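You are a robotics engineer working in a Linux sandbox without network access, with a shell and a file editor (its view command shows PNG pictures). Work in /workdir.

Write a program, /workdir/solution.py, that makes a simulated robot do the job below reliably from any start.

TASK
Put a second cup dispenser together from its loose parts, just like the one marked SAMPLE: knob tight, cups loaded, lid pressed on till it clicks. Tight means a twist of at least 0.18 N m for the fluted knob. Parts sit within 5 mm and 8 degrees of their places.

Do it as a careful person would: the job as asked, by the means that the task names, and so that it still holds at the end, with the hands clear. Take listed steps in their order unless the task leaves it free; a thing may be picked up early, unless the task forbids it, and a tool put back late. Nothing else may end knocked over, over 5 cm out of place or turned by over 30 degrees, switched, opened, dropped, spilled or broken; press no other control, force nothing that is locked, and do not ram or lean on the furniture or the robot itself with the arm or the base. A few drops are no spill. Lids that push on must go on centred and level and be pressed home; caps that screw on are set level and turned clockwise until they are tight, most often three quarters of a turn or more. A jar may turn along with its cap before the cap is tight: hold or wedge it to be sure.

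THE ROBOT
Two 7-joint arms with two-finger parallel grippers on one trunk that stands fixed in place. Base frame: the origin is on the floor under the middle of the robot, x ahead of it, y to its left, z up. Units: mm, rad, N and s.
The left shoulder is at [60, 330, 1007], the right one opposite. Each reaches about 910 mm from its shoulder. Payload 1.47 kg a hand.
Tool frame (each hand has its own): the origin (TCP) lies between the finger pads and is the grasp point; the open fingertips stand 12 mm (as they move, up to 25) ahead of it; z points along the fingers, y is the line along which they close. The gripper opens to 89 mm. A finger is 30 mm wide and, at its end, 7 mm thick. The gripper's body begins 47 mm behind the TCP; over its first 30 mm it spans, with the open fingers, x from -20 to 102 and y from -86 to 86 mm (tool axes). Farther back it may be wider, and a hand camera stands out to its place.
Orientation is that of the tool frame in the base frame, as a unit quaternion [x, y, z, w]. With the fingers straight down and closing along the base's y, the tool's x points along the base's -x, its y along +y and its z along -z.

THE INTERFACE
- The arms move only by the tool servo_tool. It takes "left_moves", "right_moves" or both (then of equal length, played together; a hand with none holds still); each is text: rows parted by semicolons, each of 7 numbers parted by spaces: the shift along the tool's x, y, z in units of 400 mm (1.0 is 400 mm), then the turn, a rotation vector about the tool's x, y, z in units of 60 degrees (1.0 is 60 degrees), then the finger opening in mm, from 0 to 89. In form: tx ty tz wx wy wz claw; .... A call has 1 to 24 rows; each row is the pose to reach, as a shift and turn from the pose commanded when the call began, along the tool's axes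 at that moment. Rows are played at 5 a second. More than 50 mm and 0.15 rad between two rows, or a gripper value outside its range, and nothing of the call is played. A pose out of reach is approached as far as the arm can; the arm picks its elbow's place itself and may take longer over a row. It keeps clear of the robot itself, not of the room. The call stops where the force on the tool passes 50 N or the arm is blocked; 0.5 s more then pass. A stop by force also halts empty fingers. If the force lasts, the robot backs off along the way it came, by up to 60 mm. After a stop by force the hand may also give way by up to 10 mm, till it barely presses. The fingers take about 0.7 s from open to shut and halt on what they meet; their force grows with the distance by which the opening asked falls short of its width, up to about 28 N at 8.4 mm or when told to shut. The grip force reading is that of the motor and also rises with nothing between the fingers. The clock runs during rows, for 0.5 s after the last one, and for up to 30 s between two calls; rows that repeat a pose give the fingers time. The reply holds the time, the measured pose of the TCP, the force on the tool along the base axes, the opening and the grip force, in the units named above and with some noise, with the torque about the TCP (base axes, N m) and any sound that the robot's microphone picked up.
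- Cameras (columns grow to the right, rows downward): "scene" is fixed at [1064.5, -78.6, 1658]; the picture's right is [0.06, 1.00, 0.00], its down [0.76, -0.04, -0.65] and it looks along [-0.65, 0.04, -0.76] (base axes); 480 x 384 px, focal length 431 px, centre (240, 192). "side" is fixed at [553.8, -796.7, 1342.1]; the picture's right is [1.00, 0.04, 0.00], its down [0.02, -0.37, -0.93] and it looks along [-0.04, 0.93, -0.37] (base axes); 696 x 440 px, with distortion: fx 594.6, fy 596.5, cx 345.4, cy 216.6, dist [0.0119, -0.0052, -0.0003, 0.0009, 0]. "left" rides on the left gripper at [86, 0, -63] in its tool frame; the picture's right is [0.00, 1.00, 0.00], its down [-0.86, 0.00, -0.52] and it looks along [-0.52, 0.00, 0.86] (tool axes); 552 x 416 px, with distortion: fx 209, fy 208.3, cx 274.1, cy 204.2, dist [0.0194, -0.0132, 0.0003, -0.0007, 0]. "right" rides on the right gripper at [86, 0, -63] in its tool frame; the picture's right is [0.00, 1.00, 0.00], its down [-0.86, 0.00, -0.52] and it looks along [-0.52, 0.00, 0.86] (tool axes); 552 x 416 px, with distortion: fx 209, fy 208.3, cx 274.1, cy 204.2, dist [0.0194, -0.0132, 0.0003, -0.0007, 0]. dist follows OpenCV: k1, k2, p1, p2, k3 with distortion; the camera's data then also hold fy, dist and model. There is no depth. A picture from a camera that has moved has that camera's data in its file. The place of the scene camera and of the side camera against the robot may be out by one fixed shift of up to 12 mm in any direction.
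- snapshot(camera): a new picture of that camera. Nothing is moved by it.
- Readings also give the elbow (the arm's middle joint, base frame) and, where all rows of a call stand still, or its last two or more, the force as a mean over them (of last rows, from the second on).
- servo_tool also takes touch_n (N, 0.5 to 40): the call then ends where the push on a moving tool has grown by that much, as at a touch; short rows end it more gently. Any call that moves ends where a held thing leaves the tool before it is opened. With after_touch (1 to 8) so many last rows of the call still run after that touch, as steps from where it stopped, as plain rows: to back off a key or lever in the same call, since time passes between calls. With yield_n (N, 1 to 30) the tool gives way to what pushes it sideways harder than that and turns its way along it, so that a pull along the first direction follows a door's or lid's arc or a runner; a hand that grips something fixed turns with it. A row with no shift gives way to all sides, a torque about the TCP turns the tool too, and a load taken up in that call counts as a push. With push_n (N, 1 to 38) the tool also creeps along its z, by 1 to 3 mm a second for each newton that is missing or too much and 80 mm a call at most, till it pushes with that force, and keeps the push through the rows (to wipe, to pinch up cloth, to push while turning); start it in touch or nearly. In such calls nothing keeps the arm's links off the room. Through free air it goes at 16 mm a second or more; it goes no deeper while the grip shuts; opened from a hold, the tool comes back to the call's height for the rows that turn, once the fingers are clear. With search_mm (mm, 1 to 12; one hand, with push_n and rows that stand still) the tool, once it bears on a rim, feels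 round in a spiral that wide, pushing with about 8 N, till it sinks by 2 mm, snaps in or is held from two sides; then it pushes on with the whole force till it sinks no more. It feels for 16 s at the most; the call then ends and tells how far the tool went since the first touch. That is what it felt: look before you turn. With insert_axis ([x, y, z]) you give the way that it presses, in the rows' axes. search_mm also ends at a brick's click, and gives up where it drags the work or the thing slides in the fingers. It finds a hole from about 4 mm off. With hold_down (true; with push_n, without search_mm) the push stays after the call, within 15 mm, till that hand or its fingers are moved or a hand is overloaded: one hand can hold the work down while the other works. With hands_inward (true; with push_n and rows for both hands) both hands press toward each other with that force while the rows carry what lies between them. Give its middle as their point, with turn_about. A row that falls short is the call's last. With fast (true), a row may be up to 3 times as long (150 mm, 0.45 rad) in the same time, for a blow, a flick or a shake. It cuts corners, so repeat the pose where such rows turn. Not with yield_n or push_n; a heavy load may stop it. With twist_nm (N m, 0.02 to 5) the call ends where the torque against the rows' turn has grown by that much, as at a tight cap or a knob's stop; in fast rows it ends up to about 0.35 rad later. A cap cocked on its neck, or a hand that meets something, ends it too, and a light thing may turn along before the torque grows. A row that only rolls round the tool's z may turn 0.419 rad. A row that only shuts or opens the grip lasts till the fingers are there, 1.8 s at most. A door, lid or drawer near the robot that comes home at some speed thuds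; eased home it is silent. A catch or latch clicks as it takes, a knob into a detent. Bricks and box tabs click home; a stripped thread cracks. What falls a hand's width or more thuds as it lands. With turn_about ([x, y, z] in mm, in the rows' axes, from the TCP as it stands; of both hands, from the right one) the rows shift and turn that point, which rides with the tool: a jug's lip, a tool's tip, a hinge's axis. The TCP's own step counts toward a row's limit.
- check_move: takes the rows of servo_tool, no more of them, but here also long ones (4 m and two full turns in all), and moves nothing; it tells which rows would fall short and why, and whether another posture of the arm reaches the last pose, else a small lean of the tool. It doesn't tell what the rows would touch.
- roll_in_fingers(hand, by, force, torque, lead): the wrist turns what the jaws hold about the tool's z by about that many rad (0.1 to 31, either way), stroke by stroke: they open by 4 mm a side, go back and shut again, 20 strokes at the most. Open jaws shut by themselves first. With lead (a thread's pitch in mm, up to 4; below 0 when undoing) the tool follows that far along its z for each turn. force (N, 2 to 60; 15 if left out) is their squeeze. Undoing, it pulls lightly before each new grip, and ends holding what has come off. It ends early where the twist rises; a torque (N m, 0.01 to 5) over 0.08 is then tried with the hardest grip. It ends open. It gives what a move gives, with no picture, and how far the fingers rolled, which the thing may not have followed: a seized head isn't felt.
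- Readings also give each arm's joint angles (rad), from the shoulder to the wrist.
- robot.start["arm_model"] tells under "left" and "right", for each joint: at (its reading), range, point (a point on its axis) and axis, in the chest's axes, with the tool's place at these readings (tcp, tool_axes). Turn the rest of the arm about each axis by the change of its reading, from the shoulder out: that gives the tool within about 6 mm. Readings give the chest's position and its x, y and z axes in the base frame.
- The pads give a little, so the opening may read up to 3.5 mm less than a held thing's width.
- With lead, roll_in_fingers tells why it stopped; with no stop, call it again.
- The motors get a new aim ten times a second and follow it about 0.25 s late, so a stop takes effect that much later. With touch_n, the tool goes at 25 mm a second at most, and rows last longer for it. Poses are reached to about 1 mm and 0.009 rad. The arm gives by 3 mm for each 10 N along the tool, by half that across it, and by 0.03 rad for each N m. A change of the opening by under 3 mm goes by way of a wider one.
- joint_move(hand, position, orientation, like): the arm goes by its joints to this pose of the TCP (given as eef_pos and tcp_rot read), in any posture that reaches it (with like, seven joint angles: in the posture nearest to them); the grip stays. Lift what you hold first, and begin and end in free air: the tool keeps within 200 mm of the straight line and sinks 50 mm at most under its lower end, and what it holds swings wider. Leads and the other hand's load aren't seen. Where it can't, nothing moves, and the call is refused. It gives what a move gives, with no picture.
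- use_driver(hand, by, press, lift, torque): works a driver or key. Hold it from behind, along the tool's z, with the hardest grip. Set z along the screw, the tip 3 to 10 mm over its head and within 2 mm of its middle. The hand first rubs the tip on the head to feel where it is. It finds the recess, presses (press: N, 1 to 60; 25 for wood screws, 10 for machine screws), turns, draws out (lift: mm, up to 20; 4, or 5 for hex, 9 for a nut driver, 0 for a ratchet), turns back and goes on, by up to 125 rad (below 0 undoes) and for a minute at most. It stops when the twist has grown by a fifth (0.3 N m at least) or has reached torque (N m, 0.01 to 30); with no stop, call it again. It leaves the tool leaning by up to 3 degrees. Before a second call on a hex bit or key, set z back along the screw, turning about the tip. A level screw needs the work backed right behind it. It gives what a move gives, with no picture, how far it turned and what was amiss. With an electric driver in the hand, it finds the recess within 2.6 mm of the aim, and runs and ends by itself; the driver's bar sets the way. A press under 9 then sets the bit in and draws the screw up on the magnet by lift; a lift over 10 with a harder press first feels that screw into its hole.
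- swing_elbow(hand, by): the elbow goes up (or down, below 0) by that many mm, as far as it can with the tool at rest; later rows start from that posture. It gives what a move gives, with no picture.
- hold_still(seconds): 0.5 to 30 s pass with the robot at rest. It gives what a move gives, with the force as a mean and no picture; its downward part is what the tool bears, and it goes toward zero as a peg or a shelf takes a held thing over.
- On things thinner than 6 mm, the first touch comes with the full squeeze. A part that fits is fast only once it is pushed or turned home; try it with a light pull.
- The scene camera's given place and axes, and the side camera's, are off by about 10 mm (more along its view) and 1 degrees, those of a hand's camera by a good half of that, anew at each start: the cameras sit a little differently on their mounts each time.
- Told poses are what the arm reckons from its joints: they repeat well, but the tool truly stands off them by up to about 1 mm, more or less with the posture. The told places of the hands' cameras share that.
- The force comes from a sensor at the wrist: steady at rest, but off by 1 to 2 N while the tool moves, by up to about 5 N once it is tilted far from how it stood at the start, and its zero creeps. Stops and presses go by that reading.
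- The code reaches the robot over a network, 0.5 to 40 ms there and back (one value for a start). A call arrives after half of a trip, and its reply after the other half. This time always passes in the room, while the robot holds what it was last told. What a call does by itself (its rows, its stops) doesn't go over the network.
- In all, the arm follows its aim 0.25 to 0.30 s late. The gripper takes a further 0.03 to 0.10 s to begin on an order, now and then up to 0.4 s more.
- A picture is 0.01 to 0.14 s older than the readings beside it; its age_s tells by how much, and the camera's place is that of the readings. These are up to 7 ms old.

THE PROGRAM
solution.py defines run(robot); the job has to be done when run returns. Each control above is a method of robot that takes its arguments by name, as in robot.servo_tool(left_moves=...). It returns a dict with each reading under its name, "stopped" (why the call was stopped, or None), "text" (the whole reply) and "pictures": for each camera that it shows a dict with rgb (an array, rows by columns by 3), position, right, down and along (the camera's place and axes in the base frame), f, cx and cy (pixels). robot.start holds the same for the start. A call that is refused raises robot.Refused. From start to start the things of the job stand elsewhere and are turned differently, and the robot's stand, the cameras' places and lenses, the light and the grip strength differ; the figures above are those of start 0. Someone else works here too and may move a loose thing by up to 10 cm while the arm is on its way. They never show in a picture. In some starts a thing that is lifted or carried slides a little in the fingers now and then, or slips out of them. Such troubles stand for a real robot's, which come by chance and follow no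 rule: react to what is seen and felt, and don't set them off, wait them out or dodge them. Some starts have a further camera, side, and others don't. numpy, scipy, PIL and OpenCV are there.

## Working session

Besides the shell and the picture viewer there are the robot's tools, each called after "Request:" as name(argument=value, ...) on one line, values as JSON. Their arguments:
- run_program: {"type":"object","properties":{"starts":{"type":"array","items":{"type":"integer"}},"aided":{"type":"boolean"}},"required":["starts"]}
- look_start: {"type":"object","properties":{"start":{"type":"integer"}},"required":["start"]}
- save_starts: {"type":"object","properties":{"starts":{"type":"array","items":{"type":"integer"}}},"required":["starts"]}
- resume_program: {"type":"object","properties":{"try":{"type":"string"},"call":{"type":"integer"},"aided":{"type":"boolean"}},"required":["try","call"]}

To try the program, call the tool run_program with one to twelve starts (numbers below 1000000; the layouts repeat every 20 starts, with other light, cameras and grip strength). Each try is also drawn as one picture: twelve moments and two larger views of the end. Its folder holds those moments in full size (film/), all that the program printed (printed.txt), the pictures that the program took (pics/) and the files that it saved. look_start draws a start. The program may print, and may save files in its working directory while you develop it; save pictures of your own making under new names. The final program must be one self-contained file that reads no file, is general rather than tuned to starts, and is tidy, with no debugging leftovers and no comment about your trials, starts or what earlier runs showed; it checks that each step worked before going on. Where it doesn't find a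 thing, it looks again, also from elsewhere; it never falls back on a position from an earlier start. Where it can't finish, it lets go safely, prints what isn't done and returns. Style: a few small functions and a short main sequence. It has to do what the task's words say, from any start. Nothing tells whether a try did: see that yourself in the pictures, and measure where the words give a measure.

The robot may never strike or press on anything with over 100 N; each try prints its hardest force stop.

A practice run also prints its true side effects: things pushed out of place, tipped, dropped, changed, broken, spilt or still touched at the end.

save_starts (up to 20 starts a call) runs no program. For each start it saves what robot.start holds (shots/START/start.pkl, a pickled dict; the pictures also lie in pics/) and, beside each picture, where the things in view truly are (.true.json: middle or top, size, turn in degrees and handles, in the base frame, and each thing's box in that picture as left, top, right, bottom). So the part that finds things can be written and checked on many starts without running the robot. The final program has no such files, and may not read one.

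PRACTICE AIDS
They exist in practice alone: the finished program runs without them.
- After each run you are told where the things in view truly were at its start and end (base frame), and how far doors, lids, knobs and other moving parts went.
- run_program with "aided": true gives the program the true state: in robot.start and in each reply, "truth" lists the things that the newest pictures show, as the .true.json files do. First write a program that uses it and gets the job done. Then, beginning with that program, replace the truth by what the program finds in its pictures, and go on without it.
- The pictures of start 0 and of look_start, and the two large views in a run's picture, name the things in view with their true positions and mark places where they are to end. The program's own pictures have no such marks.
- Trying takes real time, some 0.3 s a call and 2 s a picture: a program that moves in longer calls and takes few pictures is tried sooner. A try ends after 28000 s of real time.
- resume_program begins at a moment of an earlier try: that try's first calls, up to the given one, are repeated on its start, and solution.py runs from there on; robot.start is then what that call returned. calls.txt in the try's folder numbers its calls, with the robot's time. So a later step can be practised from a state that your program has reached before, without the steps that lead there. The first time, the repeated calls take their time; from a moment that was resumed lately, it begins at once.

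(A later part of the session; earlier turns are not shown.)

Request:
run_program(starts=[62,65,66,67,68,69,70,71,72,73,74,75], aided=true)

```text
start 62: the program ran to its end; ended at 1280 s after 634 calls; force stops 1, the hardest at 50 N; side effects: none; picture: runs/018_start62/film.png
truly, at the start (base frame, mm): dispenser base middle [473.0, -13.0, 930.0], turned 52.0 degrees; drip dish middle [303.0, 30.0, 909.0], turned 70.0 degrees; square column middle [535.0, -123.0, 981.0], turned -33.0 degrees; ring bracket middle [627.0, -174.0, 912.0], turned 72.0 degrees; collar middle [394.0, 107.0, 917.0], turned -129.0 degrees; clear tube middle [695.0, -75.0, 937.0], turned 129.0 degrees; cup stack middle [747.0, 1.0, 968.0], turned -30.0 degrees; fluted knob middle [467.0, -141.0, 908.0], turned -47.0 degrees; dispenser lid middle [678.0, 55.0, 915.0], turned -46.0 degrees; sample cup dispenser middle [538.0, 162.0, 1031.0], turned 10.0 degrees; gift bag cord middle [679.0, 450.0, 1276.0]
truly, at the end (base frame, mm): dispenser base middle [474.0, -13.0, 930.0], turned 54.0 degrees; drip dish middle [493.0, -27.0, 925.0], turned 88.0 degrees; square column middle [435.0, 14.0, 997.0], turned -36.0 degrees; ring bracket middle [473.0, -13.0, 1055.0], turned 54.0 degrees; collar middle [494.0, -28.0, 1060.0], turned -135.0 degrees; clear tube middle [494.0, -28.0, 1102.0], turned 137.0 degrees; cup stack middle [494.0, -28.0, 1066.0], turned -40.0 degrees; fluted knob middle [436.0, 14.0, 1075.0], turned -2.0 degrees; dispenser lid middle [494.0, -29.0, 1147.0], turned -22.0 degrees; gift bag cord middle [679.0, 450.0, 1276.0]
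truly, parts that move: scanner power key slides from 0 (shut) to 2 (open) mm: -0 at the start, -0 to -0 on the way, -0 at the end; blank ticket holder slides from 0 (shut) to 1533 (open) mm: 0 at the start, 0 to 0 on the way, 0 at the end; scan key slides from 0 (shut) to 2 (open) mm: -0 at the start, -0 to -0 on the way, -0 at the end
ack: the left arm fell short of its goal
Setback: the base is not where it was
Setback: the left arm was stopped in row 2 (left hand): the force on the tool passed its limit at 50 N (the readings are from after the stop); the commanded pose is now the measured one
Setback: the base is not where it was
Setback: the base is not where it was
Setback: the dish does not go in
The dispenser is assembled.
 20  313 grip dish [0.6 0.1 0.3 0. ] 25 [ 1.   0.  -0.6 -6.8] 150 SLID
 22  322 grip dish [ 1.2  0.2  0.5 -0.1] 71 [ 1.6  0.1 -1.  -8. ] 154 SLID
 28  342 grip dish [ 0.1 -0.  -0.4 -0. ] 113 [ 0.1  0.   0.2 -4.4] 150 SLID
 39  411 grip dish [ 0.2  0.1 -0.3 -0. ] 86 [ 0.4  0.  -0.9 -6.2] 149 SLID
 76  565 grip dish [ 0.6  0.1 -0.   0. ] 42 [ 0.7 -0.   0.  -7.6] 187 SLID
 78  573 grip dish [ 0.1 -0.1 -0.3 -0. ] 52 [  1.7   0.1  -1.5 -12.8] 138 SLID
 83  591 grip dish [ 0.1  0.  -0.5 -0. ] 127 [-0.1 -0.   0.8 -7.3] 177 SLID
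111  688 grip dish [0.2 0.1 0.7 0. ] 72 [ 1.3  0.  -1.6 -3.7] 152 SLID
113  696 grip dish [ 0.6  0.1  0.3 -0. ] 81 [ 1.1  0.1 -1.1 -9.8] 153 SLID
121  718 grip dish [-0.   0.1  0.3 -0. ] 47 [ 7.3  0.  -0.6 -1.2] 98 SLID
131  766 grip dish [-0.  0.  0. -0.] 15 [-6.5 -0.1 -0.6 -0. ] 128 SLID
156  846 grip dish [ 1.1  0.1 -0.9 -0.1] 124 [ 0.5  0.  -0.2 -3.3] 174 SLID
158  853 grip dish [ 0.3 -0.   0.2 -0. ] 58 [  1.5  -0.   -1.5 -10.6] 140 SLID
192  961 grip dish [0.3 0.1 0.8 0.1] 75 [ 0.7  0.  -1.  -3.3] 154 SLID
195  970 grip dish [ 0.1  0.1 -0.3 -0. ] 44 [  2.5   0.   -1.4 -13.3] 150 SLID
232 1090 grip dish [ 0.6  0.  -1.1 -0. ] 116 [ 1.3  0.  -0.3 -6.2] 155 SLID
264 1197 grip dish [ 0.9  0.1  0.3 -0.1] 96 [ 0.4 -0.1 -0.5 -4.7] 188 SLID
266 1205 grip dish [ 0.2  0.1 -0.2  0. ] 41 [  1.7   0.1  -0.9 -15.6] 151 SLID
272 1223 grip dish [ 0.2 -0.  -0.8 -0. ] 125 [ 0.4 -0.1  0.1 -6.4] 176 SLID
312 1376 grip dish [-0.2 -0.  -0.7 -0.1] 123 [ 0.4  0.  -0.3 -2.6] 167 SLID
314 1383 grip dish [ 0.1  0.  -0.5 -0. ] 40 [ -0.5   0.   -1.1 -14. ] 133 SLID
319 1399 grip dish [-0.1  0.1 -0.2 -0.1] 120 [ 2.  -0.   0.1 -5.2] 195 SLID
321 1408 grip dish [0.4 0.1 0.2 0. ] 22 [ 0.6 -0.  -0.5 -7.6] 199 SLID
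332 1474 grip dish [-0.1  0.  -0.5  0. ] 63 [  1.5   0.   -1.8 -11.9] 154 SLID
365 1624 grip dish [ 0.4  0.   0.2 -0. ] 56 [ 0.3 -0.  -1.1 -3.2] 144 SLID
367 1632 grip dish [-0.4 -0.1 -0.3  0. ] 18 [ 2.9 -0.2 13.  -0.2] 71 SLID
372 1653 CLEAR lid [335.  23.]
398 1733 grip column [ 0.1 -0.1  0.5 -0.1] 83 [-0.4 -0.3 -1.1 -0.2] 133 SLID 
real s 2540 cpu 245 calls 634

start 65: the program ran to its end; ended at 558 s after 292 calls; force stops 0; side effects: none; picture: runs/018_start65/film.png
truly, at the start (base frame, mm): dispenser base middle [499.0, -46.0, 930.0], turned -43.0 degrees; drip dish middle [326.0, 21.0, 909.0], turned -9.0 degrees; square column middle [642.0, -56.0, 981.0], turned -53.0 degrees; ring bracket middle [695.0, -198.0, 912.0], turned -58.0 degrees; collar middle [429.0, 71.0, 917.0], turned -43.0 degrees; clear tube middle [692.0, -5.0, 937.0], turned 48.0 degrees; cup stack middle [544.0, -200.0, 968.0], turned -179.0 degrees; fluted knob middle [384.0, -33.0, 908.0], turned 133.0 degrees; dispenser lid middle [622.0, 50.0, 915.0], turned -45.0 degrees; sample cup dispenser middle [538.0, 162.0, 1031.0], turned 10.0 degrees; gift bag cord middle [679.0, 450.0, 1276.0]
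truly, at the end (base frame, mm): dispenser base middle [499.0, -46.0, 930.0], turned -43.0 degrees; drip dish middle [482.0, -64.0, 925.0], turned -67.0 degrees; square column middle [531.0, -11.0, 997.0], turned -43.0 degrees; ring bracket middle [499.0, -45.0, 1055.0], turned -43.0 degrees; collar middle [482.0, -64.0, 1060.0], turned -70.0 degrees; clear tube middle [482.0, -64.0, 1102.0], turned 35.0 degrees; cup stack middle [482.0, -63.0, 1066.0], turned -156.0 degrees; fluted knob middle [531.0, -11.0, 1075.0], turned -157.0 degrees; dispenser lid middle [482.0, -64.0, 1147.0], turned -57.0 degrees; gift bag cord middle [679.0, 450.0, 1276.0]
truly, parts that move: scanner power key slides from 0 (shut) to 2 (open) mm: -0 at the start, -0 to -0 on the way, -0 at the end; scan key slides from 0 (shut) to 2 (open) mm: -0 at the start, -0 to -0 on the way, -0 at the end; blank ticket holder slides from 0 (shut) to 1533 (open) mm: 0 at the start, 0 to 0 on the way, 0 at the end
Setback: the lid is not where it was
The dispenser is assembled.
 27  338 CLEAR lid [326.  21.]
 42  445 CLEAR lid [326.  21.] 
real s 1315 cpu 135 calls 292

start 66: the program ran to its end; ended at 532 s after 291 calls; force stops 0; side effects: none; picture: runs/018_start66/film.png
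truly, at the start (base frame, mm): dispenser base middle [537.0, 28.0, 930.0], turned -45.0 degrees; drip dish middle [345.0, 148.0, 909.0], turned -34.0 degrees; square column middle [609.0, -43.0, 981.0], turned -21.0 degrees; ring bracket middle [644.0, -143.0, 912.0], turned 158.0 degrees; collar middle [452.0, 95.0, 917.0], turned -47.0 degrees; clear tube middle [716.0, 63.0, 937.0], turned 91.0 degrees; cup stack middle [473.0, -72.0, 968.0], turned -126.0 degrees; fluted knob middle [374.0, 70.0, 908.0], turned 12.0 degrees; dispenser lid middle [645.0, 124.0, 915.0], turned -37.0 degrees; sample cup dispenser middle [537.0, 233.0, 1031.0], turned 10.0 degrees
truly, at the end (base frame, mm): dispenser base middle [537.0, 29.0, 930.0], turned -46.0 degrees; drip dish middle [520.0, 12.0, 925.0], turned -79.0 degrees; square column middle [572.0, 62.0, 997.0], turned -46.0 degrees; ring bracket middle [538.0, 30.0, 1055.0], turned -46.0 degrees; collar middle [520.0, 12.0, 1060.0], turned -31.0 degrees; clear tube middle [520.0, 12.0, 1102.0], turned 90.0 degrees; cup stack middle [520.0, 13.0, 1066.0], turned -118.0 degrees; fluted knob middle [571.0, 62.0, 1075.0], turned 18.0 degrees; dispenser lid middle [520.0, 12.0, 1147.0], turned 9.0 degrees; sample cup dispenser middle [537.0, 233.0, 1031.0], turned 10.0 degrees; gift bag cord middle [679.0, 521.0, 1276.0]
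truly, parts that move: blank ticket holder slides from 0 (shut) to 1533 (open) mm: 0 at the start, 0 to 0 on the way, 0 at the end; scanner power key slides from 0 (shut) to 2 (open) mm: -0 at the start, -0 to -0 on the way, -0 at the end; scan key slides from 0 (shut) to 2 (open) mm: -0 at the start, -0 to -0 on the way, -0 at the end
The dispenser is assembled.
 27  328 CLEAR lid [345. 148.]
 72  493 grip bracket [ 0.  -0.  -0.7 -0.1] 71 [ 2.7 -0.  -2.7  0.5] 103 SLID 
real s 1207 cpu 110 calls 291

start 67: the program ran to its end; ended at 483 s after 265 calls; force stops 0; side effects: none; picture: runs/018_start67/film.png
truly, at the start (base frame, mm): dispenser base middle [550.0, -10.0, 930.0], turned -90.0 degrees; drip dish middle [443.0, 114.0, 909.0], turned 166.0 degrees; square column middle [546.0, -147.0, 981.0], turned -95.0 degrees; ring bracket middle [457.0, -204.0, 912.0], turned -15.0 degrees; collar middle [466.0, 216.0, 917.0], turned -132.0 degrees; clear tube middle [569.0, -310.0, 937.0], turned -89.0 degrees; cup stack middle [608.0, -176.0, 968.0], turned -89.0 degrees; fluted knob middle [556.0, 159.0, 908.0], turned 59.0 degrees; dispenser lid middle [702.0, -62.0, 915.0], turned 35.0 degrees; sample cup dispenser middle [694.0, 134.0, 1031.0], turned -35.0 degrees
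truly, at the end (base frame, mm): dispenser base middle [550.0, -10.0, 930.0], turned -90.0 degrees; drip dish middle [526.0, -10.0, 925.0], turned 151.0 degrees; square column middle [598.0, -10.0, 997.0], turned -90.0 degrees; ring bracket middle [551.0, -10.0, 1055.0], turned -90.0 degrees; collar middle [525.0, -11.0, 1060.0], turned -131.0 degrees; clear tube middle [525.0, -11.0, 1102.0], turned -60.0 degrees; cup stack middle [524.0, -10.0, 1066.0], turned -69.0 degrees; fluted knob middle [597.0, -10.0, 1075.0], turned 79.0 degrees; dispenser lid middle [524.0, -11.0, 1147.0], turned 5.0 degrees
truly, parts that move: scanner power key slides from 0 (shut) to 2 (open) mm: -0 at the start, -0 to -0 on the way, -0 at the end; scan key slides from 0 (shut) to 2 (open) mm: -0 at the start, -0 to -0 on the way, -0 at the end; blank ticket holder slides from 0 (shut) to 1533 (open) mm: 0 at the start, 0 to 0 on the way, 0 at the end; single cup ticket holder slides from 0 (shut) to 1045 (open) mm: 0 at the start, 0 to 0 on the way, 0 at the end
The dispenser is assembled.
 
real s 1101 cpu 97 calls 265

start 68: the program ran to its end; ended at 563 s after 299 calls; force stops 0; side effects: none; picture: runs/018_start68/film.png
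truly, at the start (base frame, mm): dispenser base middle [537.0, -42.0, 930.0], turned -45.0 degrees; drip dish middle [383.0, -26.0, 909.0], turned -104.0 degrees; square column middle [637.0, -139.0, 981.0], turned -62.0 degrees; ring bracket middle [694.0, -242.0, 912.0], turned -21.0 degrees; collar middle [427.0, 79.0, 917.0], turned -45.0 degrees; clear tube middle [696.0, 37.0, 937.0], turned -173.0 degrees; cup stack middle [554.0, -222.0, 968.0], turned -109.0 degrees; fluted knob middle [325.0, 24.0, 908.0], turned 12.0 degrees; dispenser lid middle [681.0, -89.0, 915.0], turned 135.0 degrees; sample cup dispenser middle [538.0, 162.0, 1031.0], turned 10.0 degrees
truly, at the end (base frame, mm): dispenser base middle [538.0, -42.0, 930.0], turned -45.0 degrees; drip dish middle [520.0, -60.0, 925.0], turned -45.0 degrees; square column middle [571.0, -9.0, 997.0], turned -45.0 degrees; ring bracket middle [538.0, -42.0, 1055.0], turned -45.0 degrees; collar middle [520.0, -60.0, 1060.0], turned -75.0 degrees; clear tube middle [520.0, -60.0, 1102.0], turned 142.0 degrees; cup stack middle [520.0, -60.0, 1066.0], turned -94.0 degrees; fluted knob middle [571.0, -9.0, 1075.0], turned 5.0 degrees; dispenser lid middle [520.0, -60.0, 1147.0], turned 89.0 degrees; gift bag cord middle [679.0, 450.0, 1276.0]
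truly, parts that move: scanner power key slides from 0 (shut) to 2 (open) mm: -0 at the start, -0 to -0 on the way, -0 at the end; scan key slides from 0 (shut) to 2 (open) mm: -0 at the start, -0 to -0 on the way, -0 at the end; blank ticket holder slides from 0 (shut) to 1533 (open) mm: 0 at the start, 0 to 0 on the way, 0 at the end; single cup ticket holder slides from 0 (shut) to 1045 (open) mm: 0 at the start, 0 to 0 on the way, 0 at the end
Setback: the dish slipped out of the fingers
Setback: the bracket is not where it was
The dispenser is assembled.
255 1134 grip tube [ 0.1 -0.4 -0.2 -0. ] 98 [-4.5  0.   2.1 -0.8] 185 SLID 
real s 1287 cpu 125 calls 299

start 69: the program ran to its end; ended at 529 s after 281 calls; force stops 0; side effects: none; picture: runs/018_start69/film.png
truly, at the start (base frame, mm): dispenser base middle [573.0, 64.0, 930.0], turned -45.0 degrees; drip dish middle [632.0, -120.0, 909.0], turned -44.0 degrees; square column middle [653.0, -19.0, 981.0], turned -39.0 degrees; ring bracket middle [724.0, -149.0, 912.0], turned -44.0 degrees; collar middle [405.0, 122.0, 917.0], turned -68.0 degrees; clear tube middle [744.0, 40.0, 937.0], turned -177.0 degrees; cup stack middle [450.0, 25.0, 968.0], turned -138.0 degrees; fluted knob middle [536.0, -64.0, 908.0], turned 58.0 degrees; dispenser lid middle [701.0, 181.0, 915.0], turned -58.0 degrees; sample cup dispenser middle [573.0, 268.0, 1031.0], turned 10.0 degrees
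truly, at the end (base frame, mm): dispenser base middle [573.0, 64.0, 930.0], turned -45.0 degrees; drip dish middle [556.0, 47.0, 925.0], turned 0.0 degrees; square column middle [607.0, 98.0, 997.0], turned -45.0 degrees; ring bracket middle [573.0, 65.0, 1055.0], turned -45.0 degrees; collar middle [555.0, 47.0, 1060.0], turned -38.0 degrees; clear tube middle [555.0, 47.0, 1102.0], turned -178.0 degrees; cup stack middle [555.0, 46.0, 1066.0], turned -139.0 degrees; fluted knob middle [606.0, 97.0, 1075.0], turned 50.0 degrees; dispenser lid middle [555.0, 46.0, 1147.0], turned -119.0 degrees; sample cup dispenser middle [573.0, 268.0, 1031.0], turned 10.0 degrees
truly, parts that move: scanner power key slides from 0 (shut) to 2 (open) mm: -0 at the start, -0 to -0 on the way, -0 at the end; scan key slides from 0 (shut) to 2 (open) mm: -0 at the start, -0 to -0 on the way, -0 at the end; blank ticket holder slides from 0 (shut) to 1533 (open) mm: 0 at the start, 0 to 0 on the way, 0 at the end
The dispenser is assembled.
 28  331 CLEAR lid [ 632. -120.]
 72  476 grip bracket [ 0.  -0.  -0.2  0. ] 34 [ 2.   0.3 -1.4  0.4] 56 SLID 
real s 1197 cpu 108 calls 281

start 70: the program ran to its end; ended at 690 s after 345 calls; force stops 0; side effects: none; picture: runs/018_start70/film.png
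truly, at the start (base frame, mm): dispenser base middle [502.0, -7.0, 930.0], turned -45.0 degrees; drip dish middle [327.0, 22.0, 909.0], turned 102.0 degrees; square column middle [642.0, -41.0, 981.0], turned -37.0 degrees; ring bracket middle [552.0, -184.0, 912.0], turned -34.0 degrees; collar middle [415.0, 70.0, 917.0], turned -32.0 degrees; clear tube middle [679.0, 38.0, 937.0], turned -93.0 degrees; cup stack middle [400.0, -119.0, 968.0], turned -88.0 degrees; fluted knob middle [345.0, 140.0, 908.0], turned 53.0 degrees; dispenser lid middle [587.0, 85.0, 915.0], turned -45.0 degrees; sample cup dispenser middle [502.0, 197.0, 1031.0], turned 10.0 degrees
truly, at the end (base frame, mm): dispenser base middle [502.0, -7.0, 930.0], turned -45.0 degrees; drip dish middle [485.0, -23.0, 925.0], turned 73.0 degrees; square column middle [536.0, 27.0, 997.0], turned -45.0 degrees; ring bracket middle [503.0, -6.0, 1055.0], turned -45.0 degrees; collar middle [484.0, -24.0, 1060.0], turned -18.0 degrees; clear tube middle [702.0, 90.0, 930.0], turned -40.0 degrees; cup stack middle [400.0, -119.0, 968.0], turned -88.0 degrees; fluted knob middle [536.0, 27.0, 1075.0], turned 90.0 degrees; dispenser lid middle [328.0, 23.0, 915.0], turned -50.0 degrees; gift bag cord middle [644.0, 485.0, 1276.0]; sample cup dispenser middle [502.0, 197.0, 1031.0], turned 10.0 degrees; flat gift bag middle [649.0, 490.0, 1108.0], turned -45.0 degrees
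truly, parts that move: scanner power key slides from 0 (shut) to 2 (open) mm: -0 at the start, -0 to -0 on the way, -0 at the end; blank ticket holder slides from 0 (shut) to 1533 (open) mm: 0 at the start, 0 to 0 on the way, 0 at the end; scan key slides from 0 (shut) to 2 (open) mm: -0 at the start, -0 to -0 on the way, -0 at the end
Setback: the bracket slipped out of the fingers
Setback: the tube slipped out of the fingers
Setback: the tube is not to be seen
Setback: the tube is not to be seen
Setback: the tube is not to be seen
Setback: the tube is not to be seen
Setback: the tube is not to be seen
Setback: the tube is not to be seen
Setback: the tube is not to be seen
Setback: the tube is not to be seen
Not done: tube, cups, lid
 27  345 CLEAR lid [327.  22.]
 98  606 grip bracket [-0.1  0.  -0.2 -0. ] 43 [ 1.2 -0.1 -0.5  4.3] 100 SLID
261 1141       r t=490.2 n=14 [ 584.8  -15.2 1234.6   44.3   29.7] F [1.6, -1.6, -1.5] Tz 0.14 w 0.0  stopped in row 9 (right hand): the held thing left the tool; the commanded pose is now the thud 
real s 1429 cpu 158 calls 345

start 71: the program ran to its end; ended at 499 s after 273 calls; force stops 0; side effects: none; picture: runs/018_start71/film.png
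truly, at the start (base frame, mm): dispenser base middle [438.0, -38.0, 930.0], turned 3.0 degrees; drip dish middle [411.0, 137.0, 909.0], turned 89.0 degrees; square column middle [445.0, -155.0, 981.0], turned -122.0 degrees; ring bracket middle [453.0, -286.0, 912.0], turned 115.0 degrees; collar middle [501.0, 131.0, 917.0], turned -95.0 degrees; clear tube middle [570.0, -174.0, 937.0], turned -4.0 degrees; cup stack middle [651.0, -180.0, 968.0], turned -156.0 degrees; fluted knob middle [400.0, 69.0, 908.0], turned -85.0 degrees; dispenser lid middle [575.0, -63.0, 915.0], turned -70.0 degrees; sample cup dispenser middle [644.0, 84.0, 1031.0], turned -35.0 degrees; scanner power key middle [635.0, -280.0, 924.0], slid to -0.0 (shut 0.0, open 2.0); scan key middle [667.0, -280.0, 924.0], slid to -0.0 (shut 0.0, open 2.0); pocket scanner middle [666.0, -280.0, 912.0], turned -90.0 degrees
truly, at the end (base frame, mm): dispenser base middle [438.0, -38.0, 930.0], turned 3.0 degrees; drip dish middle [439.0, -62.0, 925.0], turned 91.0 degrees; square column middle [436.0, 10.0, 997.0], turned -87.0 degrees; ring bracket middle [438.0, -37.0, 1055.0], turned 3.0 degrees; collar middle [439.0, -63.0, 1060.0], turned -138.0 degrees; clear tube middle [440.0, -63.0, 1102.0], turned 15.0 degrees; cup stack middle [439.0, -63.0, 1066.0], turned -135.0 degrees; fluted knob middle [436.0, 9.0, 1075.0], turned 14.0 degrees; dispenser lid middle [440.0, -64.0, 1147.0], turned -140.0 degrees
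truly, parts that move: scanner power key slides from 0 (shut) to 2 (open) mm: -0 at the start, -0 to -0 on the way, -0 at the end; scan key slides from 0 (shut) to 2 (open) mm: -0 at the start, -0 to -0 on the way, -0 at the end; blank ticket holder slides from 0 (shut) to 1533 (open) mm: 0 at the start, 0 to 0 on the way, 0 at the end
The dispenser is assembled.
 
real s 1166 cpu 105 calls 273

start 72: the program ran to its end; ended at 649 s after 330 calls; force stops 0; side effects: none; picture: runs/018_start72/film.png
truly, at the start (base frame, mm): dispenser base middle [521.0, 5.0, 930.0], turned -42.0 degrees; drip dish middle [343.0, 86.0, 909.0], turned 75.0 degrees; square column middle [538.0, -116.0, 981.0], turned -31.0 degrees; ring bracket middle [719.0, -177.0, 912.0], turned 163.0 degrees; collar middle [432.0, 128.0, 917.0], turned -49.0 degrees; clear tube middle [728.0, 82.0, 937.0], turned 136.0 degrees; cup stack middle [676.0, -25.0, 968.0], turned -4.0 degrees; fluted knob middle [582.0, -88.0, 908.0], turned -179.0 degrees; dispenser lid middle [651.0, 124.0, 915.0], turned 147.0 degrees; sample cup dispenser middle [538.0, 232.0, 1031.0], turned 10.0 degrees
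truly, at the end (base frame, mm): dispenser base middle [521.0, 5.0, 930.0], turned -42.0 degrees; drip dish middle [505.0, -13.0, 925.0], turned 78.0 degrees; square column middle [553.0, 40.0, 997.0], turned -43.0 degrees; ring bracket middle [521.0, 6.0, 1055.0], turned -43.0 degrees; collar middle [504.0, -13.0, 1060.0], turned -76.0 degrees; clear tube middle [503.0, -13.0, 1102.0], turned 109.0 degrees; cup stack middle [504.0, -14.0, 1066.0], turned -1.0 degrees; fluted knob middle [553.0, 40.0, 1075.0], turned -171.0 degrees; dispenser lid middle [503.0, -13.0, 1147.0], turned 180.0 degrees; sample cup dispenser middle [538.0, 232.0, 1031.0], turned 10.0 degrees; gift bag cord middle [679.0, 521.0, 1276.0]
truly, parts that move: scanner power key slides from 0 (shut) to 2 (open) mm: -0 at the start, -0 to -0 on the way, -0 at the end; scan key slides from 0 (shut) to 2 (open) mm: -0 at the start, -0 to -0 on the way, -0 at the end; blank ticket holder slides from 0 (shut) to 1533 (open) mm: 0 at the start, 0 to 0 on the way, 0 at the end; single cup ticket holder slides from 0 (shut) to 1045 (open) mm: 0 at the start, 0 to 0 on the way, 0 at the end
Setback: the column slipped out of the fingers
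The dispenser is assembled.
 28  358 CLEAR lid [342.  86.]
 63  500 CLEAR bracket [ 703. -159.]
111  678 CLEAR cups [ 703. -159.] 
real s 1390 cpu 151 calls 330

start 73: the program ran to its end; ended at 578 s after 301 calls; force stops 0; side effects: none; picture: runs/018_start73/film.png
truly, at the start (base frame, mm): dispenser base middle [501.0, -83.0, 930.0], turned -139.0 degrees; drip dish middle [313.0, 43.0, 909.0], turned -61.0 degrees; square column middle [602.0, -144.0, 981.0], turned -56.0 degrees; ring bracket middle [640.0, -245.0, 912.0], turned 58.0 degrees; collar middle [401.0, 82.0, 917.0], turned -55.0 degrees; clear tube middle [700.0, -25.0, 937.0], turned 109.0 degrees; cup stack middle [720.0, -183.0, 968.0], turned 77.0 degrees; fluted knob middle [616.0, 3.0, 908.0], turned 160.0 degrees; dispenser lid middle [664.0, 80.0, 915.0], turned -114.0 degrees; sample cup dispenser middle [538.0, 162.0, 1031.0], turned 10.0 degrees
truly, at the end (base frame, mm): dispenser base middle [501.0, -83.0, 930.0], turned -140.0 degrees; drip dish middle [486.0, -65.0, 925.0], turned -81.0 degrees; square column middle [532.0, -119.0, 997.0], turned -50.0 degrees; ring bracket middle [502.0, -83.0, 1055.0], turned -140.0 degrees; collar middle [486.0, -64.0, 1060.0], turned -59.0 degrees; clear tube middle [486.0, -64.0, 1102.0], turned 85.0 degrees; cup stack middle [485.0, -64.0, 1066.0], turned 86.0 degrees; fluted knob middle [532.0, -118.0, 1075.0], turned -169.0 degrees; dispenser lid middle [486.0, -64.0, 1147.0], turned -121.0 degrees; gift bag cord middle [679.0, 450.0, 1276.0]
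truly, parts that move: scanner power key slides from 0 (shut) to 2 (open) mm: -0 at the start, -0 to -0 on the way, -0 at the end; scan key slides from 0 (shut) to 2 (open) mm: -0 at the start, -0 to -0 on the way, -0 at the end; blank ticket holder slides from 0 (shut) to 1533 (open) mm: 0 at the start, 0 to 0 on the way, 0 at the end
Setback: the lid is not where it was
The dispenser is assembled.
 28  334 CLEAR lid [313.  43.]
 40  384 grip lid [0.4 0.1 0.3 0. ] 55 [-1.1 -0.1  2.9  0.3] 84 SLID
239 1057 grip tube [ 0.4 -0.   0.1 -0. ] 74 [-4.5 -0.   1.7  1.7] 162 SLID 
real s 1259 cpu 124 calls 301

start 74: the program ran to its end; ended at 488 s after 275 calls; force stops 0; side effects: none; picture: runs/018_start74/film.png
truly, at the start (base frame, mm): dispenser base middle [400.0, 40.0, 930.0], turned -90.0 degrees; drip dish middle [304.0, 204.0, 909.0], turned -63.0 degrees; square column middle [453.0, -87.0, 981.0], turned -109.0 degrees; ring bracket middle [314.0, -139.0, 912.0], turned 170.0 degrees; collar middle [404.0, 152.0, 917.0], turned -81.0 degrees; clear tube middle [430.0, -215.0, 937.0], turned 64.0 degrees; cup stack middle [528.0, -106.0, 968.0], turned 64.0 degrees; fluted knob middle [274.0, 89.0, 908.0], turned 44.0 degrees; dispenser lid middle [572.0, 23.0, 915.0], turned -107.0 degrees; sample cup dispenser middle [544.0, 184.0, 1031.0], turned -35.0 degrees; scanner power key middle [535.0, -180.0, 924.0], slid to -0.0 (shut 0.0, open 2.0); scan key middle [567.0, -180.0, 924.0], slid to -0.0 (shut 0.0, open 2.0); pocket scanner middle [566.0, -180.0, 912.0], turned -90.0 degrees
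truly, at the end (base frame, mm): dispenser base middle [400.0, 41.0, 930.0], turned -91.0 degrees; drip dish middle [377.0, 41.0, 925.0], turned -63.0 degrees; square column middle [448.0, 40.0, 997.0], turned -91.0 degrees; ring bracket middle [401.0, 40.0, 1055.0], turned -91.0 degrees; collar middle [376.0, 40.0, 1060.0], turned -67.0 degrees; clear tube middle [375.0, 41.0, 1102.0], turned 64.0 degrees; cup stack middle [376.0, 40.0, 1066.0], turned 79.0 degrees; fluted knob middle [448.0, 40.0, 1075.0], turned 123.0 degrees; dispenser lid middle [375.0, 40.0, 1147.0], turned -136.0 degrees
truly, parts that move: scanner power key slides from 0 (shut) to 2 (open) mm: -0 at the start, -0 to -0 on the way, -0 at the end; scan key slides from 0 (shut) to 2 (open) mm: -0 at the start, -0 to -0 on the way, -0 at the end; blank ticket holder slides from 0 (shut) to 1533 (open) mm: 0 at the start, 0 to 0 on the way, 0 at the end
The dispenser is assembled.
 
real s 1132 cpu 102 calls 275

start 75: the program ran to its end; ended at 553 s after 291 calls; force stops 0; side effects: none; picture: runs/018_start75/film.png
truly, at the start (base frame, mm): dispenser base middle [550.0, -10.0, 930.0], turned -90.0 degrees; drip dish middle [454.0, 197.0, 909.0], turned 115.0 degrees; square column middle [527.0, -105.0, 981.0], turned -92.0 degrees; ring bracket middle [523.0, -224.0, 912.0], turned 20.0 degrees; collar middle [546.0, 111.0, 917.0], turned -99.0 degrees; clear tube middle [636.0, -134.0, 937.0], turned -133.0 degrees; cup stack middle [418.0, -106.0, 968.0], turned 65.0 degrees; fluted knob middle [439.0, 73.0, 908.0], turned 68.0 degrees; dispenser lid middle [742.0, -107.0, 915.0], turned -140.0 degrees; sample cup dispenser middle [694.0, 134.0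, 1031.0], turned -35.0 degrees
truly, at the end (base frame, mm): dispenser base middle [555.0, -22.0, 930.0], turned -87.0 degrees; drip dish middle [532.0, -23.0, 925.0], turned 104.0 degrees; square column middle [602.0, -19.0, 997.0], turned -87.0 degrees; ring bracket middle [556.0, -22.0, 1055.0], turned -87.0 degrees; collar middle [530.0, -23.0, 1060.0], turned -122.0 degrees; clear tube middle [530.0, -23.0, 1102.0], turned -130.0 degrees; cup stack middle [531.0, -22.0, 1066.0], turned 66.0 degrees; fluted knob middle [602.0, -19.0, 1075.0], turned 91.0 degrees; dispenser lid middle [530.0, -23.0, 1147.0], turned -121.0 degrees
truly, parts that move: scanner power key slides from 0 (shut) to 2 (open) mm: -0 at the start, -0 to -0 on the way, -0 at the end; scan key slides from 0 (shut) to 2 (open) mm: -0 at the start, -0 to -0 on the way, -0 at the end; blank ticket holder slides from 0 (shut) to 1533 (open) mm: 0 at the start, 0 to 0 on the way, 0 at the end
Setback: the bracket slipped out of the fingers
The dispenser is assembled.
282 1180 grip lid [-0.2 -0.1 -0.3 -0. ] 16 [-0.5 -0.1  5.7  0.2] 100 SLID 
real s 1211 cpu 116 calls 291
```

```bash
cd /workdir && head -90 runs/018_start62/dev.txt | cut -c1-250
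```

```text
  0    1 route left [[351.0, 175.0, 1226.0, -180.0, -0.0], [420.0, 190.0, 1250.0, -90.0, 30.0], [420.0, 190.0, 1250.0, -90.0, 30.0]] gap 298.0 295.0
  1    5       l t=4.0 n=16 [ 419.7  189.7 1250.1  -90.3   30.2] F [1.0, -1.5, 1.0] Tz -0.09 w 88.8   
  2    8 route left [[420.0, 190.0, 1250.0, -90.0, 30.0], [450.0, 150.0, 1250.0, 0.0, 30.0], [450.0, 150.0, 1250.0, 0.0, 30.0]] gap 288.0 288.0
  3   13       l t=7.8 n=15 [ 450.5  150.  1249.6    0.5   29.9] F [0.7, 1.2, -0.1] Tz -0.11 w 88.8   
  4   16 route left [[450.0, 150.0, 1250.0, 0.0, 30.0], [250.0, 400.0, 1270.0, 0.0, 0.0], [250.0, 400.0, 1270.0, 0.0, 0.0]] gap 272.0 272.0
  5   19       l t=10.5 n=10 [ 250.3  400.3 1269.4   -0.3    0.2] F [0.0, 0.1, 0.2] Tz 0.0 w 88.8   
  5   19 route right [[360.0, -154.0, 1181.0, 180.0, 0.0], [420.0, -190.0, 1250.0, 90.0, 30.0], [420.0, -190.0, 1250.0, 90.0, 30.0]] gap 293.0 289.0
  6   23       r t=14.4 n=16 [ 419.5 -190.1 1250.1   90.2   30.1] F [-1.1, -0.4, -0.2] Tz -0.08 w 88.8   
  7   26 route right [[420.0, -190.0, 1250.0, 90.0, 30.0], [450.0, -150.0, 1250.0, 0.0, 30.0], [450.0, -150.0, 1250.0, 0.0, 30.0]] gap 288.0 288.0
  8   29       r t=18.2 n=15 [ 450.6 -150.1 1249.9   -0.2   30.2] F [0.5, 0.3, 0.0] Tz -0.03 w 88.8   
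  9   32 route right [[451.0, -150.0, 1250.0, -0.0, 30.0], [250.0, -400.0, 1270.0, 0.0, 0.0], [250.0, -400.0, 1270.0, 0.0, 0.0]] gap 272.0 272.0
 10   35       r t=21.0 n=10 [ 249.7 -400.5 1270.    -0.2   -0.1] F [-0.3, -0.1, -0.1] Tz 0.0 w 88.8   
 10  246 survey base:[ 0.5  0.6 -0. ]0.2 sample:[-0.6  1.1 -0. ]0.5 knob:[ 0.1  0.7 -0. ] tube:[ 1.2 -0.7  0. ] bracket:[-0.  -0.2  0. ]-0.4 cups:[ 0.2 -0.6  0. ] lid:[ 0.3 -0.5 -0. ] column:[ 0.2 -0.5  0. ]0.5 dish:[ 0.2  0.2 -0. ] collar:[ 0.5  0.3
 10  266 TAKE ['dish'] left [302.  32. 931. -45.  10.] [490. -26. 947. -23.  10.] gap 16.1 cost 17
 10  267 route left [[250.0, 400.0, 1269.0, -0.0, 0.0], [302.0, 32.0, 991.0, -45.0, 10.0], [302.0, 32.0, 991.0, -45.0, 10.0]] gap 71.0 57.0
 11  292       l t=54.1 n=13 [301.8  33.3 988.7 -44.6   9.6] F [0.1, 0.2, 0.1] Tz -0.02 w 82.1   
 12  295 confirm dish 1 like 0.46 moved [-0.1 -0.6  0. ] err [ 0.1 -0.4]
 13  296       l t=55.5 n=3 [301.3  31.2 955.5 -45.   10. ] F [0.1, 0.0, 0.0] Tz 0.0 w 82.1   
 14  298 confirm dish 1 like 0.45 moved [ 0.2  0.1 -0. ] err [ 0.3 -0.3]
 15  299       l t=56.6 n=2 [302.1  31.1 955.9 -45.   10.1] F [0.4, 0.0, 0.1] Tz -0.02 w 82.1   
 16  301       l t=58.6 n=7 [302.1  31.8 930.4 -45.1  10. ] F [0.3, 0.2, 0.2] Tz -0.01 w 82.1 {'touch_n': 6}  
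 17  303       l t=60.3 n=1 [302.2  31.7 930.7 -45.1  10. ] F [0.4, -0.1, 0.2] Tz -0.01 w 58.5   
 18  306       l t=61.7 n=4 [301.9  31.7 990.3 -45.   10.1] F [0.1, -0.1, -0.3] Tz 0.0 w 58.5   
 18  306 route left [[302.0, 32.0, 1059.0, -45.0, 10.0], [449.0, -9.0, 1059.0, -23.0, 10.0], [449.0, -9.0, 989.0, -23.0, 10.0]] gap 40.0 -3.0
 19  310       l t=64.3 n=9 [449.3  -9.9 990.  -23.   10.2] F [1.4, -0.4, 2.7] Tz -0.06 w 58.5   
 20  312 look, held dish true-est [-0.5 -0.5 -4.3]
 20  313 grip dish [0.6 0.1 0.3 0. ] 25 [ 1.   0.  -0.6 -6.8] 150 SLID
 20  313 confirm base 1 like 0.25 moved [-0.8  0.3  0.9] err [ 1.  -0.1]
 20  313 confirm base 1 like 0.25 moved [-0.8  0.2  1. ] err [ 1.  -0.1]
 21  318       l t=67.5 n=4 [488.2 -26.5 960.9 -22.6  16.5] F [0.4, 0.5, -0.2] Tz -0.05 w 58.1   
 22  321 look, held dish true-est [-1.1  0.4 -7.4]
 22  322 grip dish [ 1.2  0.2  0.5 -0.1] 71 [ 1.6  0.1 -1.  -8. ] 154 SLID
 22  322 target dish [492.9 -27.9 916. ] 143.2 base [492.9 -27.9 900. ] 143.1
 23  325       l t=69.9 n=4 [485.8 -25.  953.4 -22.5  24.8] F [1.0, 0.6, -0.3] Tz -0.08 w 58.1   
 24  327       l t=71.3 n=7 [485.8 -25.2 947.5 -22.4  24.9] F [0.2, 0.3, 0.9] Tz -0.04 w 58.1 {'touch_n': 6} stopped in row 4 (left hand): the force on the tool changed by as much as was asked; the c 
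 24  327 inserted dish 4.3
 25  329       l t=72.2 n=2 [485.3 -24.3 962.8 -22.4  24.9] F [0.9, 0.5, -0.2] Tz -0.07 w 58.1   
 25  330 route left [[485.0, -24.0, 1173.0, -22.0, 25.0], [445.0, -8.0, 1173.0, -23.0, 25.0], [445.0, -8.0, 985.0, -23.0, 25.0]] gap 38.0 -3.0
 26  335       l t=75.9 n=14 [445.4  -8.7 989.2 -23.   25.4] F [1.5, 0.2, 5.7] Tz -0.06 w 58.1   
 27  338       l t=76.9 n=2 [445.6  -8.7 989.1 -22.7  24.7] F [1.8, -0.3, 9.4] Tz -0.08 w 58.1   
 28  339 look, held dish true-est [-1.2 -0.4 -5.9]
 28  342 grip dish [ 0.1 -0.  -0.4 -0. ] 113 [ 0.1  0.   0.2 -4.4] 150 SLID
 28  343 confirm base 1 like 0.23 moved [ 0.5  0.2 -0. ] err [0.5 0.1]
 28  345 confirm base 1 like 0.23 moved [ 1.2  0.8 -1.1] err [-0.4 -0. ]
 29  349       l t=80.2 n=4 [483.8 -23.3 954.7 -22.7  29. ] F [-0.1, 1.2, 3.9] Tz -0.06 w 58.1   
 30  351       l t=81.1 n=2 [484.  -24.4 956.6 -22.7  28.8] F [0.7, 0.7, -0.1] Tz -0.09 w 58.1   
 31  353 look, held dish true-est [ -1.5  -0.3 -15.7]
 31  356 grip dish [ 0.8 -0.1 -0.5 -0. ] 123 [ 0.9 -0.1  0.  -4.7] 153 
 31  356 target dish [492.5 -27.7 916. ] 143.2 base [492.4 -27.7 900. ] 143.1
 32  359       l t=83.2 n=2 [484.2 -24.6 954.4 -23.1  29.7] F [0.8, 0.4, 3.0] Tz -0.08 w 58.1   
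 33  361       l t=84.3 n=8 [484.3 -24.4 954.3 -23.2  29.8] F [0.8, 1.0, 1.7] Tz -0.08 w 58.1 {'touch_n': 6} stopped in row 3 (left hand): the force on the tool changed by as much as was asked; the c 
 34  394       l t=101.5 n=8 [485.7 -24.4 953.9 -23.4  30.3] F [1.2, 0.9, 7.9] Tz -0.08 w 58.1 {'push_n': 8, 'search_mm': 4}  
 35  397       l t=102.7 n=7 [485.  -24.1 951.7 -22.9  29.8] F [0.9, 0.5, -0.3] Tz -0.08 w 58.1 {'touch_n': 6} stopped in row 3 (left hand): the force on the tool changed by as much as was asked; the c 
 35  397 inserted dish 9.6
 36  399       l t=103.7 n=2 [484.5 -23.9 962.2 -22.9  29.3] F [0.8, 0.1, -0.1] Tz -0.06 w 58.1   
 36  399 route left [[484.0, -24.0, 1172.0, -23.0, 29.0], [443.0, -7.0, 1172.0, -23.0, 29.0], [443.0, -7.0, 984.0, -23.0, 29.0]] gap 36.0 -3.0
 37  406       l t=107.4 n=14 [443.7  -5.8 987.2 -22.7  29.3] F [-0.1, 3.3, 6.1] Tz -0.03 w 58.1   
 38  408       l t=108.3 n=2 [443.7  -5.8 987.2 -22.5  29.6] F [2.0, 4.2, 10.1] Tz -0.06 w 58.1   
 39  410 look, held dish true-est [-2.1  0.3 -8.2]
 39  411 grip dish [ 0.2  0.1 -0.3 -0. ] 86 [ 0.4  0.  -0.9 -6.2] 149 SLID
 39  411 confirm base 1 like 0.22 moved [-0.2 -0.1  0.3] err [0.7 0.1]
 39  411 confirm base 1 like 0.22 moved [ 0.4  0.4 -0.8] err [-0.1 -0. ]
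 40  416       l t=111.3 n=4 [481.6 -26.4 951.5 -23.2  34.8] F [1.3, -0.5, 2.0] Tz -0.09 w 58.1   
 41  418       l t=112.3 n=2 [483.7 -23.1 956.4 -22.6  35.2] F [1.2, 0.4, -0.3] Tz -0.1 w 58.1   
 42  420 look, held dish true-est [ -1.7   0.1 -15. ]
 42  421 grip dish [ 0.3 -0.1  0.2  0. ] 128 [-0.5 -0.2  0.7 -0.2] 131 
 42  421 target dish [492.7 -27.7 916. ] 143.4 base [492.7 -27.7 900. ] 143.4
 43  425       l t=114.2 n=2 [482.6 -24.3 951.  -22.7  35.4] F [1.3, 0.3, 0.4] Tz -0.1 w 58.1   
 44  427       l t=115.4 n=7 [483.1 -24.5 950.8 -22.7  35.8] F [1.0, -0.1, 1.2] Tz -0.11 w 58.1 {'touch_n': 6} stopped in row 3 (left hand): the force on the tool changed by as much as was asked; the c 
 45  464       l t=132.6 n=8 [485.8 -20.7 947.3 -22.4  35.9] F [-2.8, 2.5, 9.8] Tz -0.13 w 58.1 {'push_n': 8, 'search_mm': 4}  
 46  467       l t=133.6 n=6 [485.8 -20.6 947.4 -22.4  35.9] F [0.1, 0.1, 1.7] Tz -0.09 w 58.1 {'touch_n': 6} stopped in row 3 (left hand): the force on the tool changed by as much as was asked; the c 
 46  467 inserted dish 7.0
 47  469       l t=134.6 n=2 [485.9 -19.8 960.3 -22.3  35.3] F [1.2, 0.4, -0.2] Tz -0.1 w 58.1   
 47  469 SETBACK the dish does not go in
 47  469 route left [[486.0, -20.0, 1100.0, -22.0, 35.0], [296.0, 37.0, 1100.0, -45.0, 35.0], [296.0, 37.0, 984.0, -45.0, 35.0]] gap 43.0 -3.0
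 48  475       l t=138.1 n=13 [296.3  36.9 983.4 -44.8  35.5] F [1.1, -0.3, 0.0] Tz -0.08 w 58.1   
 49  477 look, held dish true-est [ -1.7   0.3 -10. ]
 49  478 grip dish [ 0.4  0.1 -1.1 -0. ] 155 [ 0.4  0.1 -1.  -2.7] 163 
 50  482       l t=140.4 n=4 [295.9  35.9 938.3 -44.9  35.5] F [1.3, -0.5, 0.1] Tz -0.07 w 58.1   
 51  485       l t=141.9 n=8 [296.5  35.7 931.3 -44.8  35.8] F [1.5, -0.1, 1.0] Tz -0.09 w 58.1 {'touch_n': 6} stopped in row 5 (left hand): the force on the tool changed by as much as was asked; the c 
 52  486       l t=142.8 n=1 [296.5  35.8 931.3 -45.   35.4] F [1.1, -0.3, 0.4] Tz -0.07 w 72.5   
 53  487       l t=144.0 n=3 [296.2  36.4 961.6 -45.1  35.5] F [1.6, -0.6, 0.8] Tz -0.09 w 72.5   
 53  488 route left [[273.0, 66.0, 962.0, -45.0, 36.0], [250.0, 400.0, 1270.0, 0.0, 0.0], [250.0, 400.0, 1270.0, 0.0, 0.0]] gap 36.0 24.0
 54  492       l t=147.6 n=14 [ 249.9  398.6 1270.8    0.1   -0. ] F [-0.2, -0.3, 0.1] Tz 0.01 w 72.5   
 54  492 route left [[250.0, 399.0, 1271.0, 0.0, -0.0], [370.0, 260.0, 1250.0, -90.0, 30.0], [370.0, 260.0, 1250.0, -90.0, 30.0]] gap 175.0 162.0
 55  496       l t=151.5 n=16 [ 370.2  259.5 1249.8  -90.1   29.9] F [0.7, -1.8, 0.6] Tz -0.06 w 88.8   
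 56  499 route left [[370.0, 260.0, 1250.0, -90.0, 30.0], [400.0, 220.0, 1250.0, 0.0, 30.0], [400.0, 220.0, 1250.0, 0.0, 30.0]] gap 145.0 140.0
 57  502       l t=155.3 n=15 [ 399.7  220.3 1250.2   -0.3   29.7] F [0.8, 1.0, 0.0] Tz -0.1 w 88.8   
 58  504 route left [[400.0, 220.0, 1250.0, -0.0, 30.0], [250.0, 400.0, 1270.0, 0.0, 0.0], [250.0, 400.0, 1270.0, 0.0, 0.0]] gap 166.0 140.0
 59  506       l t=157.4 n=7 [ 248.9  399.8 1268.6    0.1    0.3] F [0.1, 0.1, 0.0] Tz 0.0 w 88.8   
```

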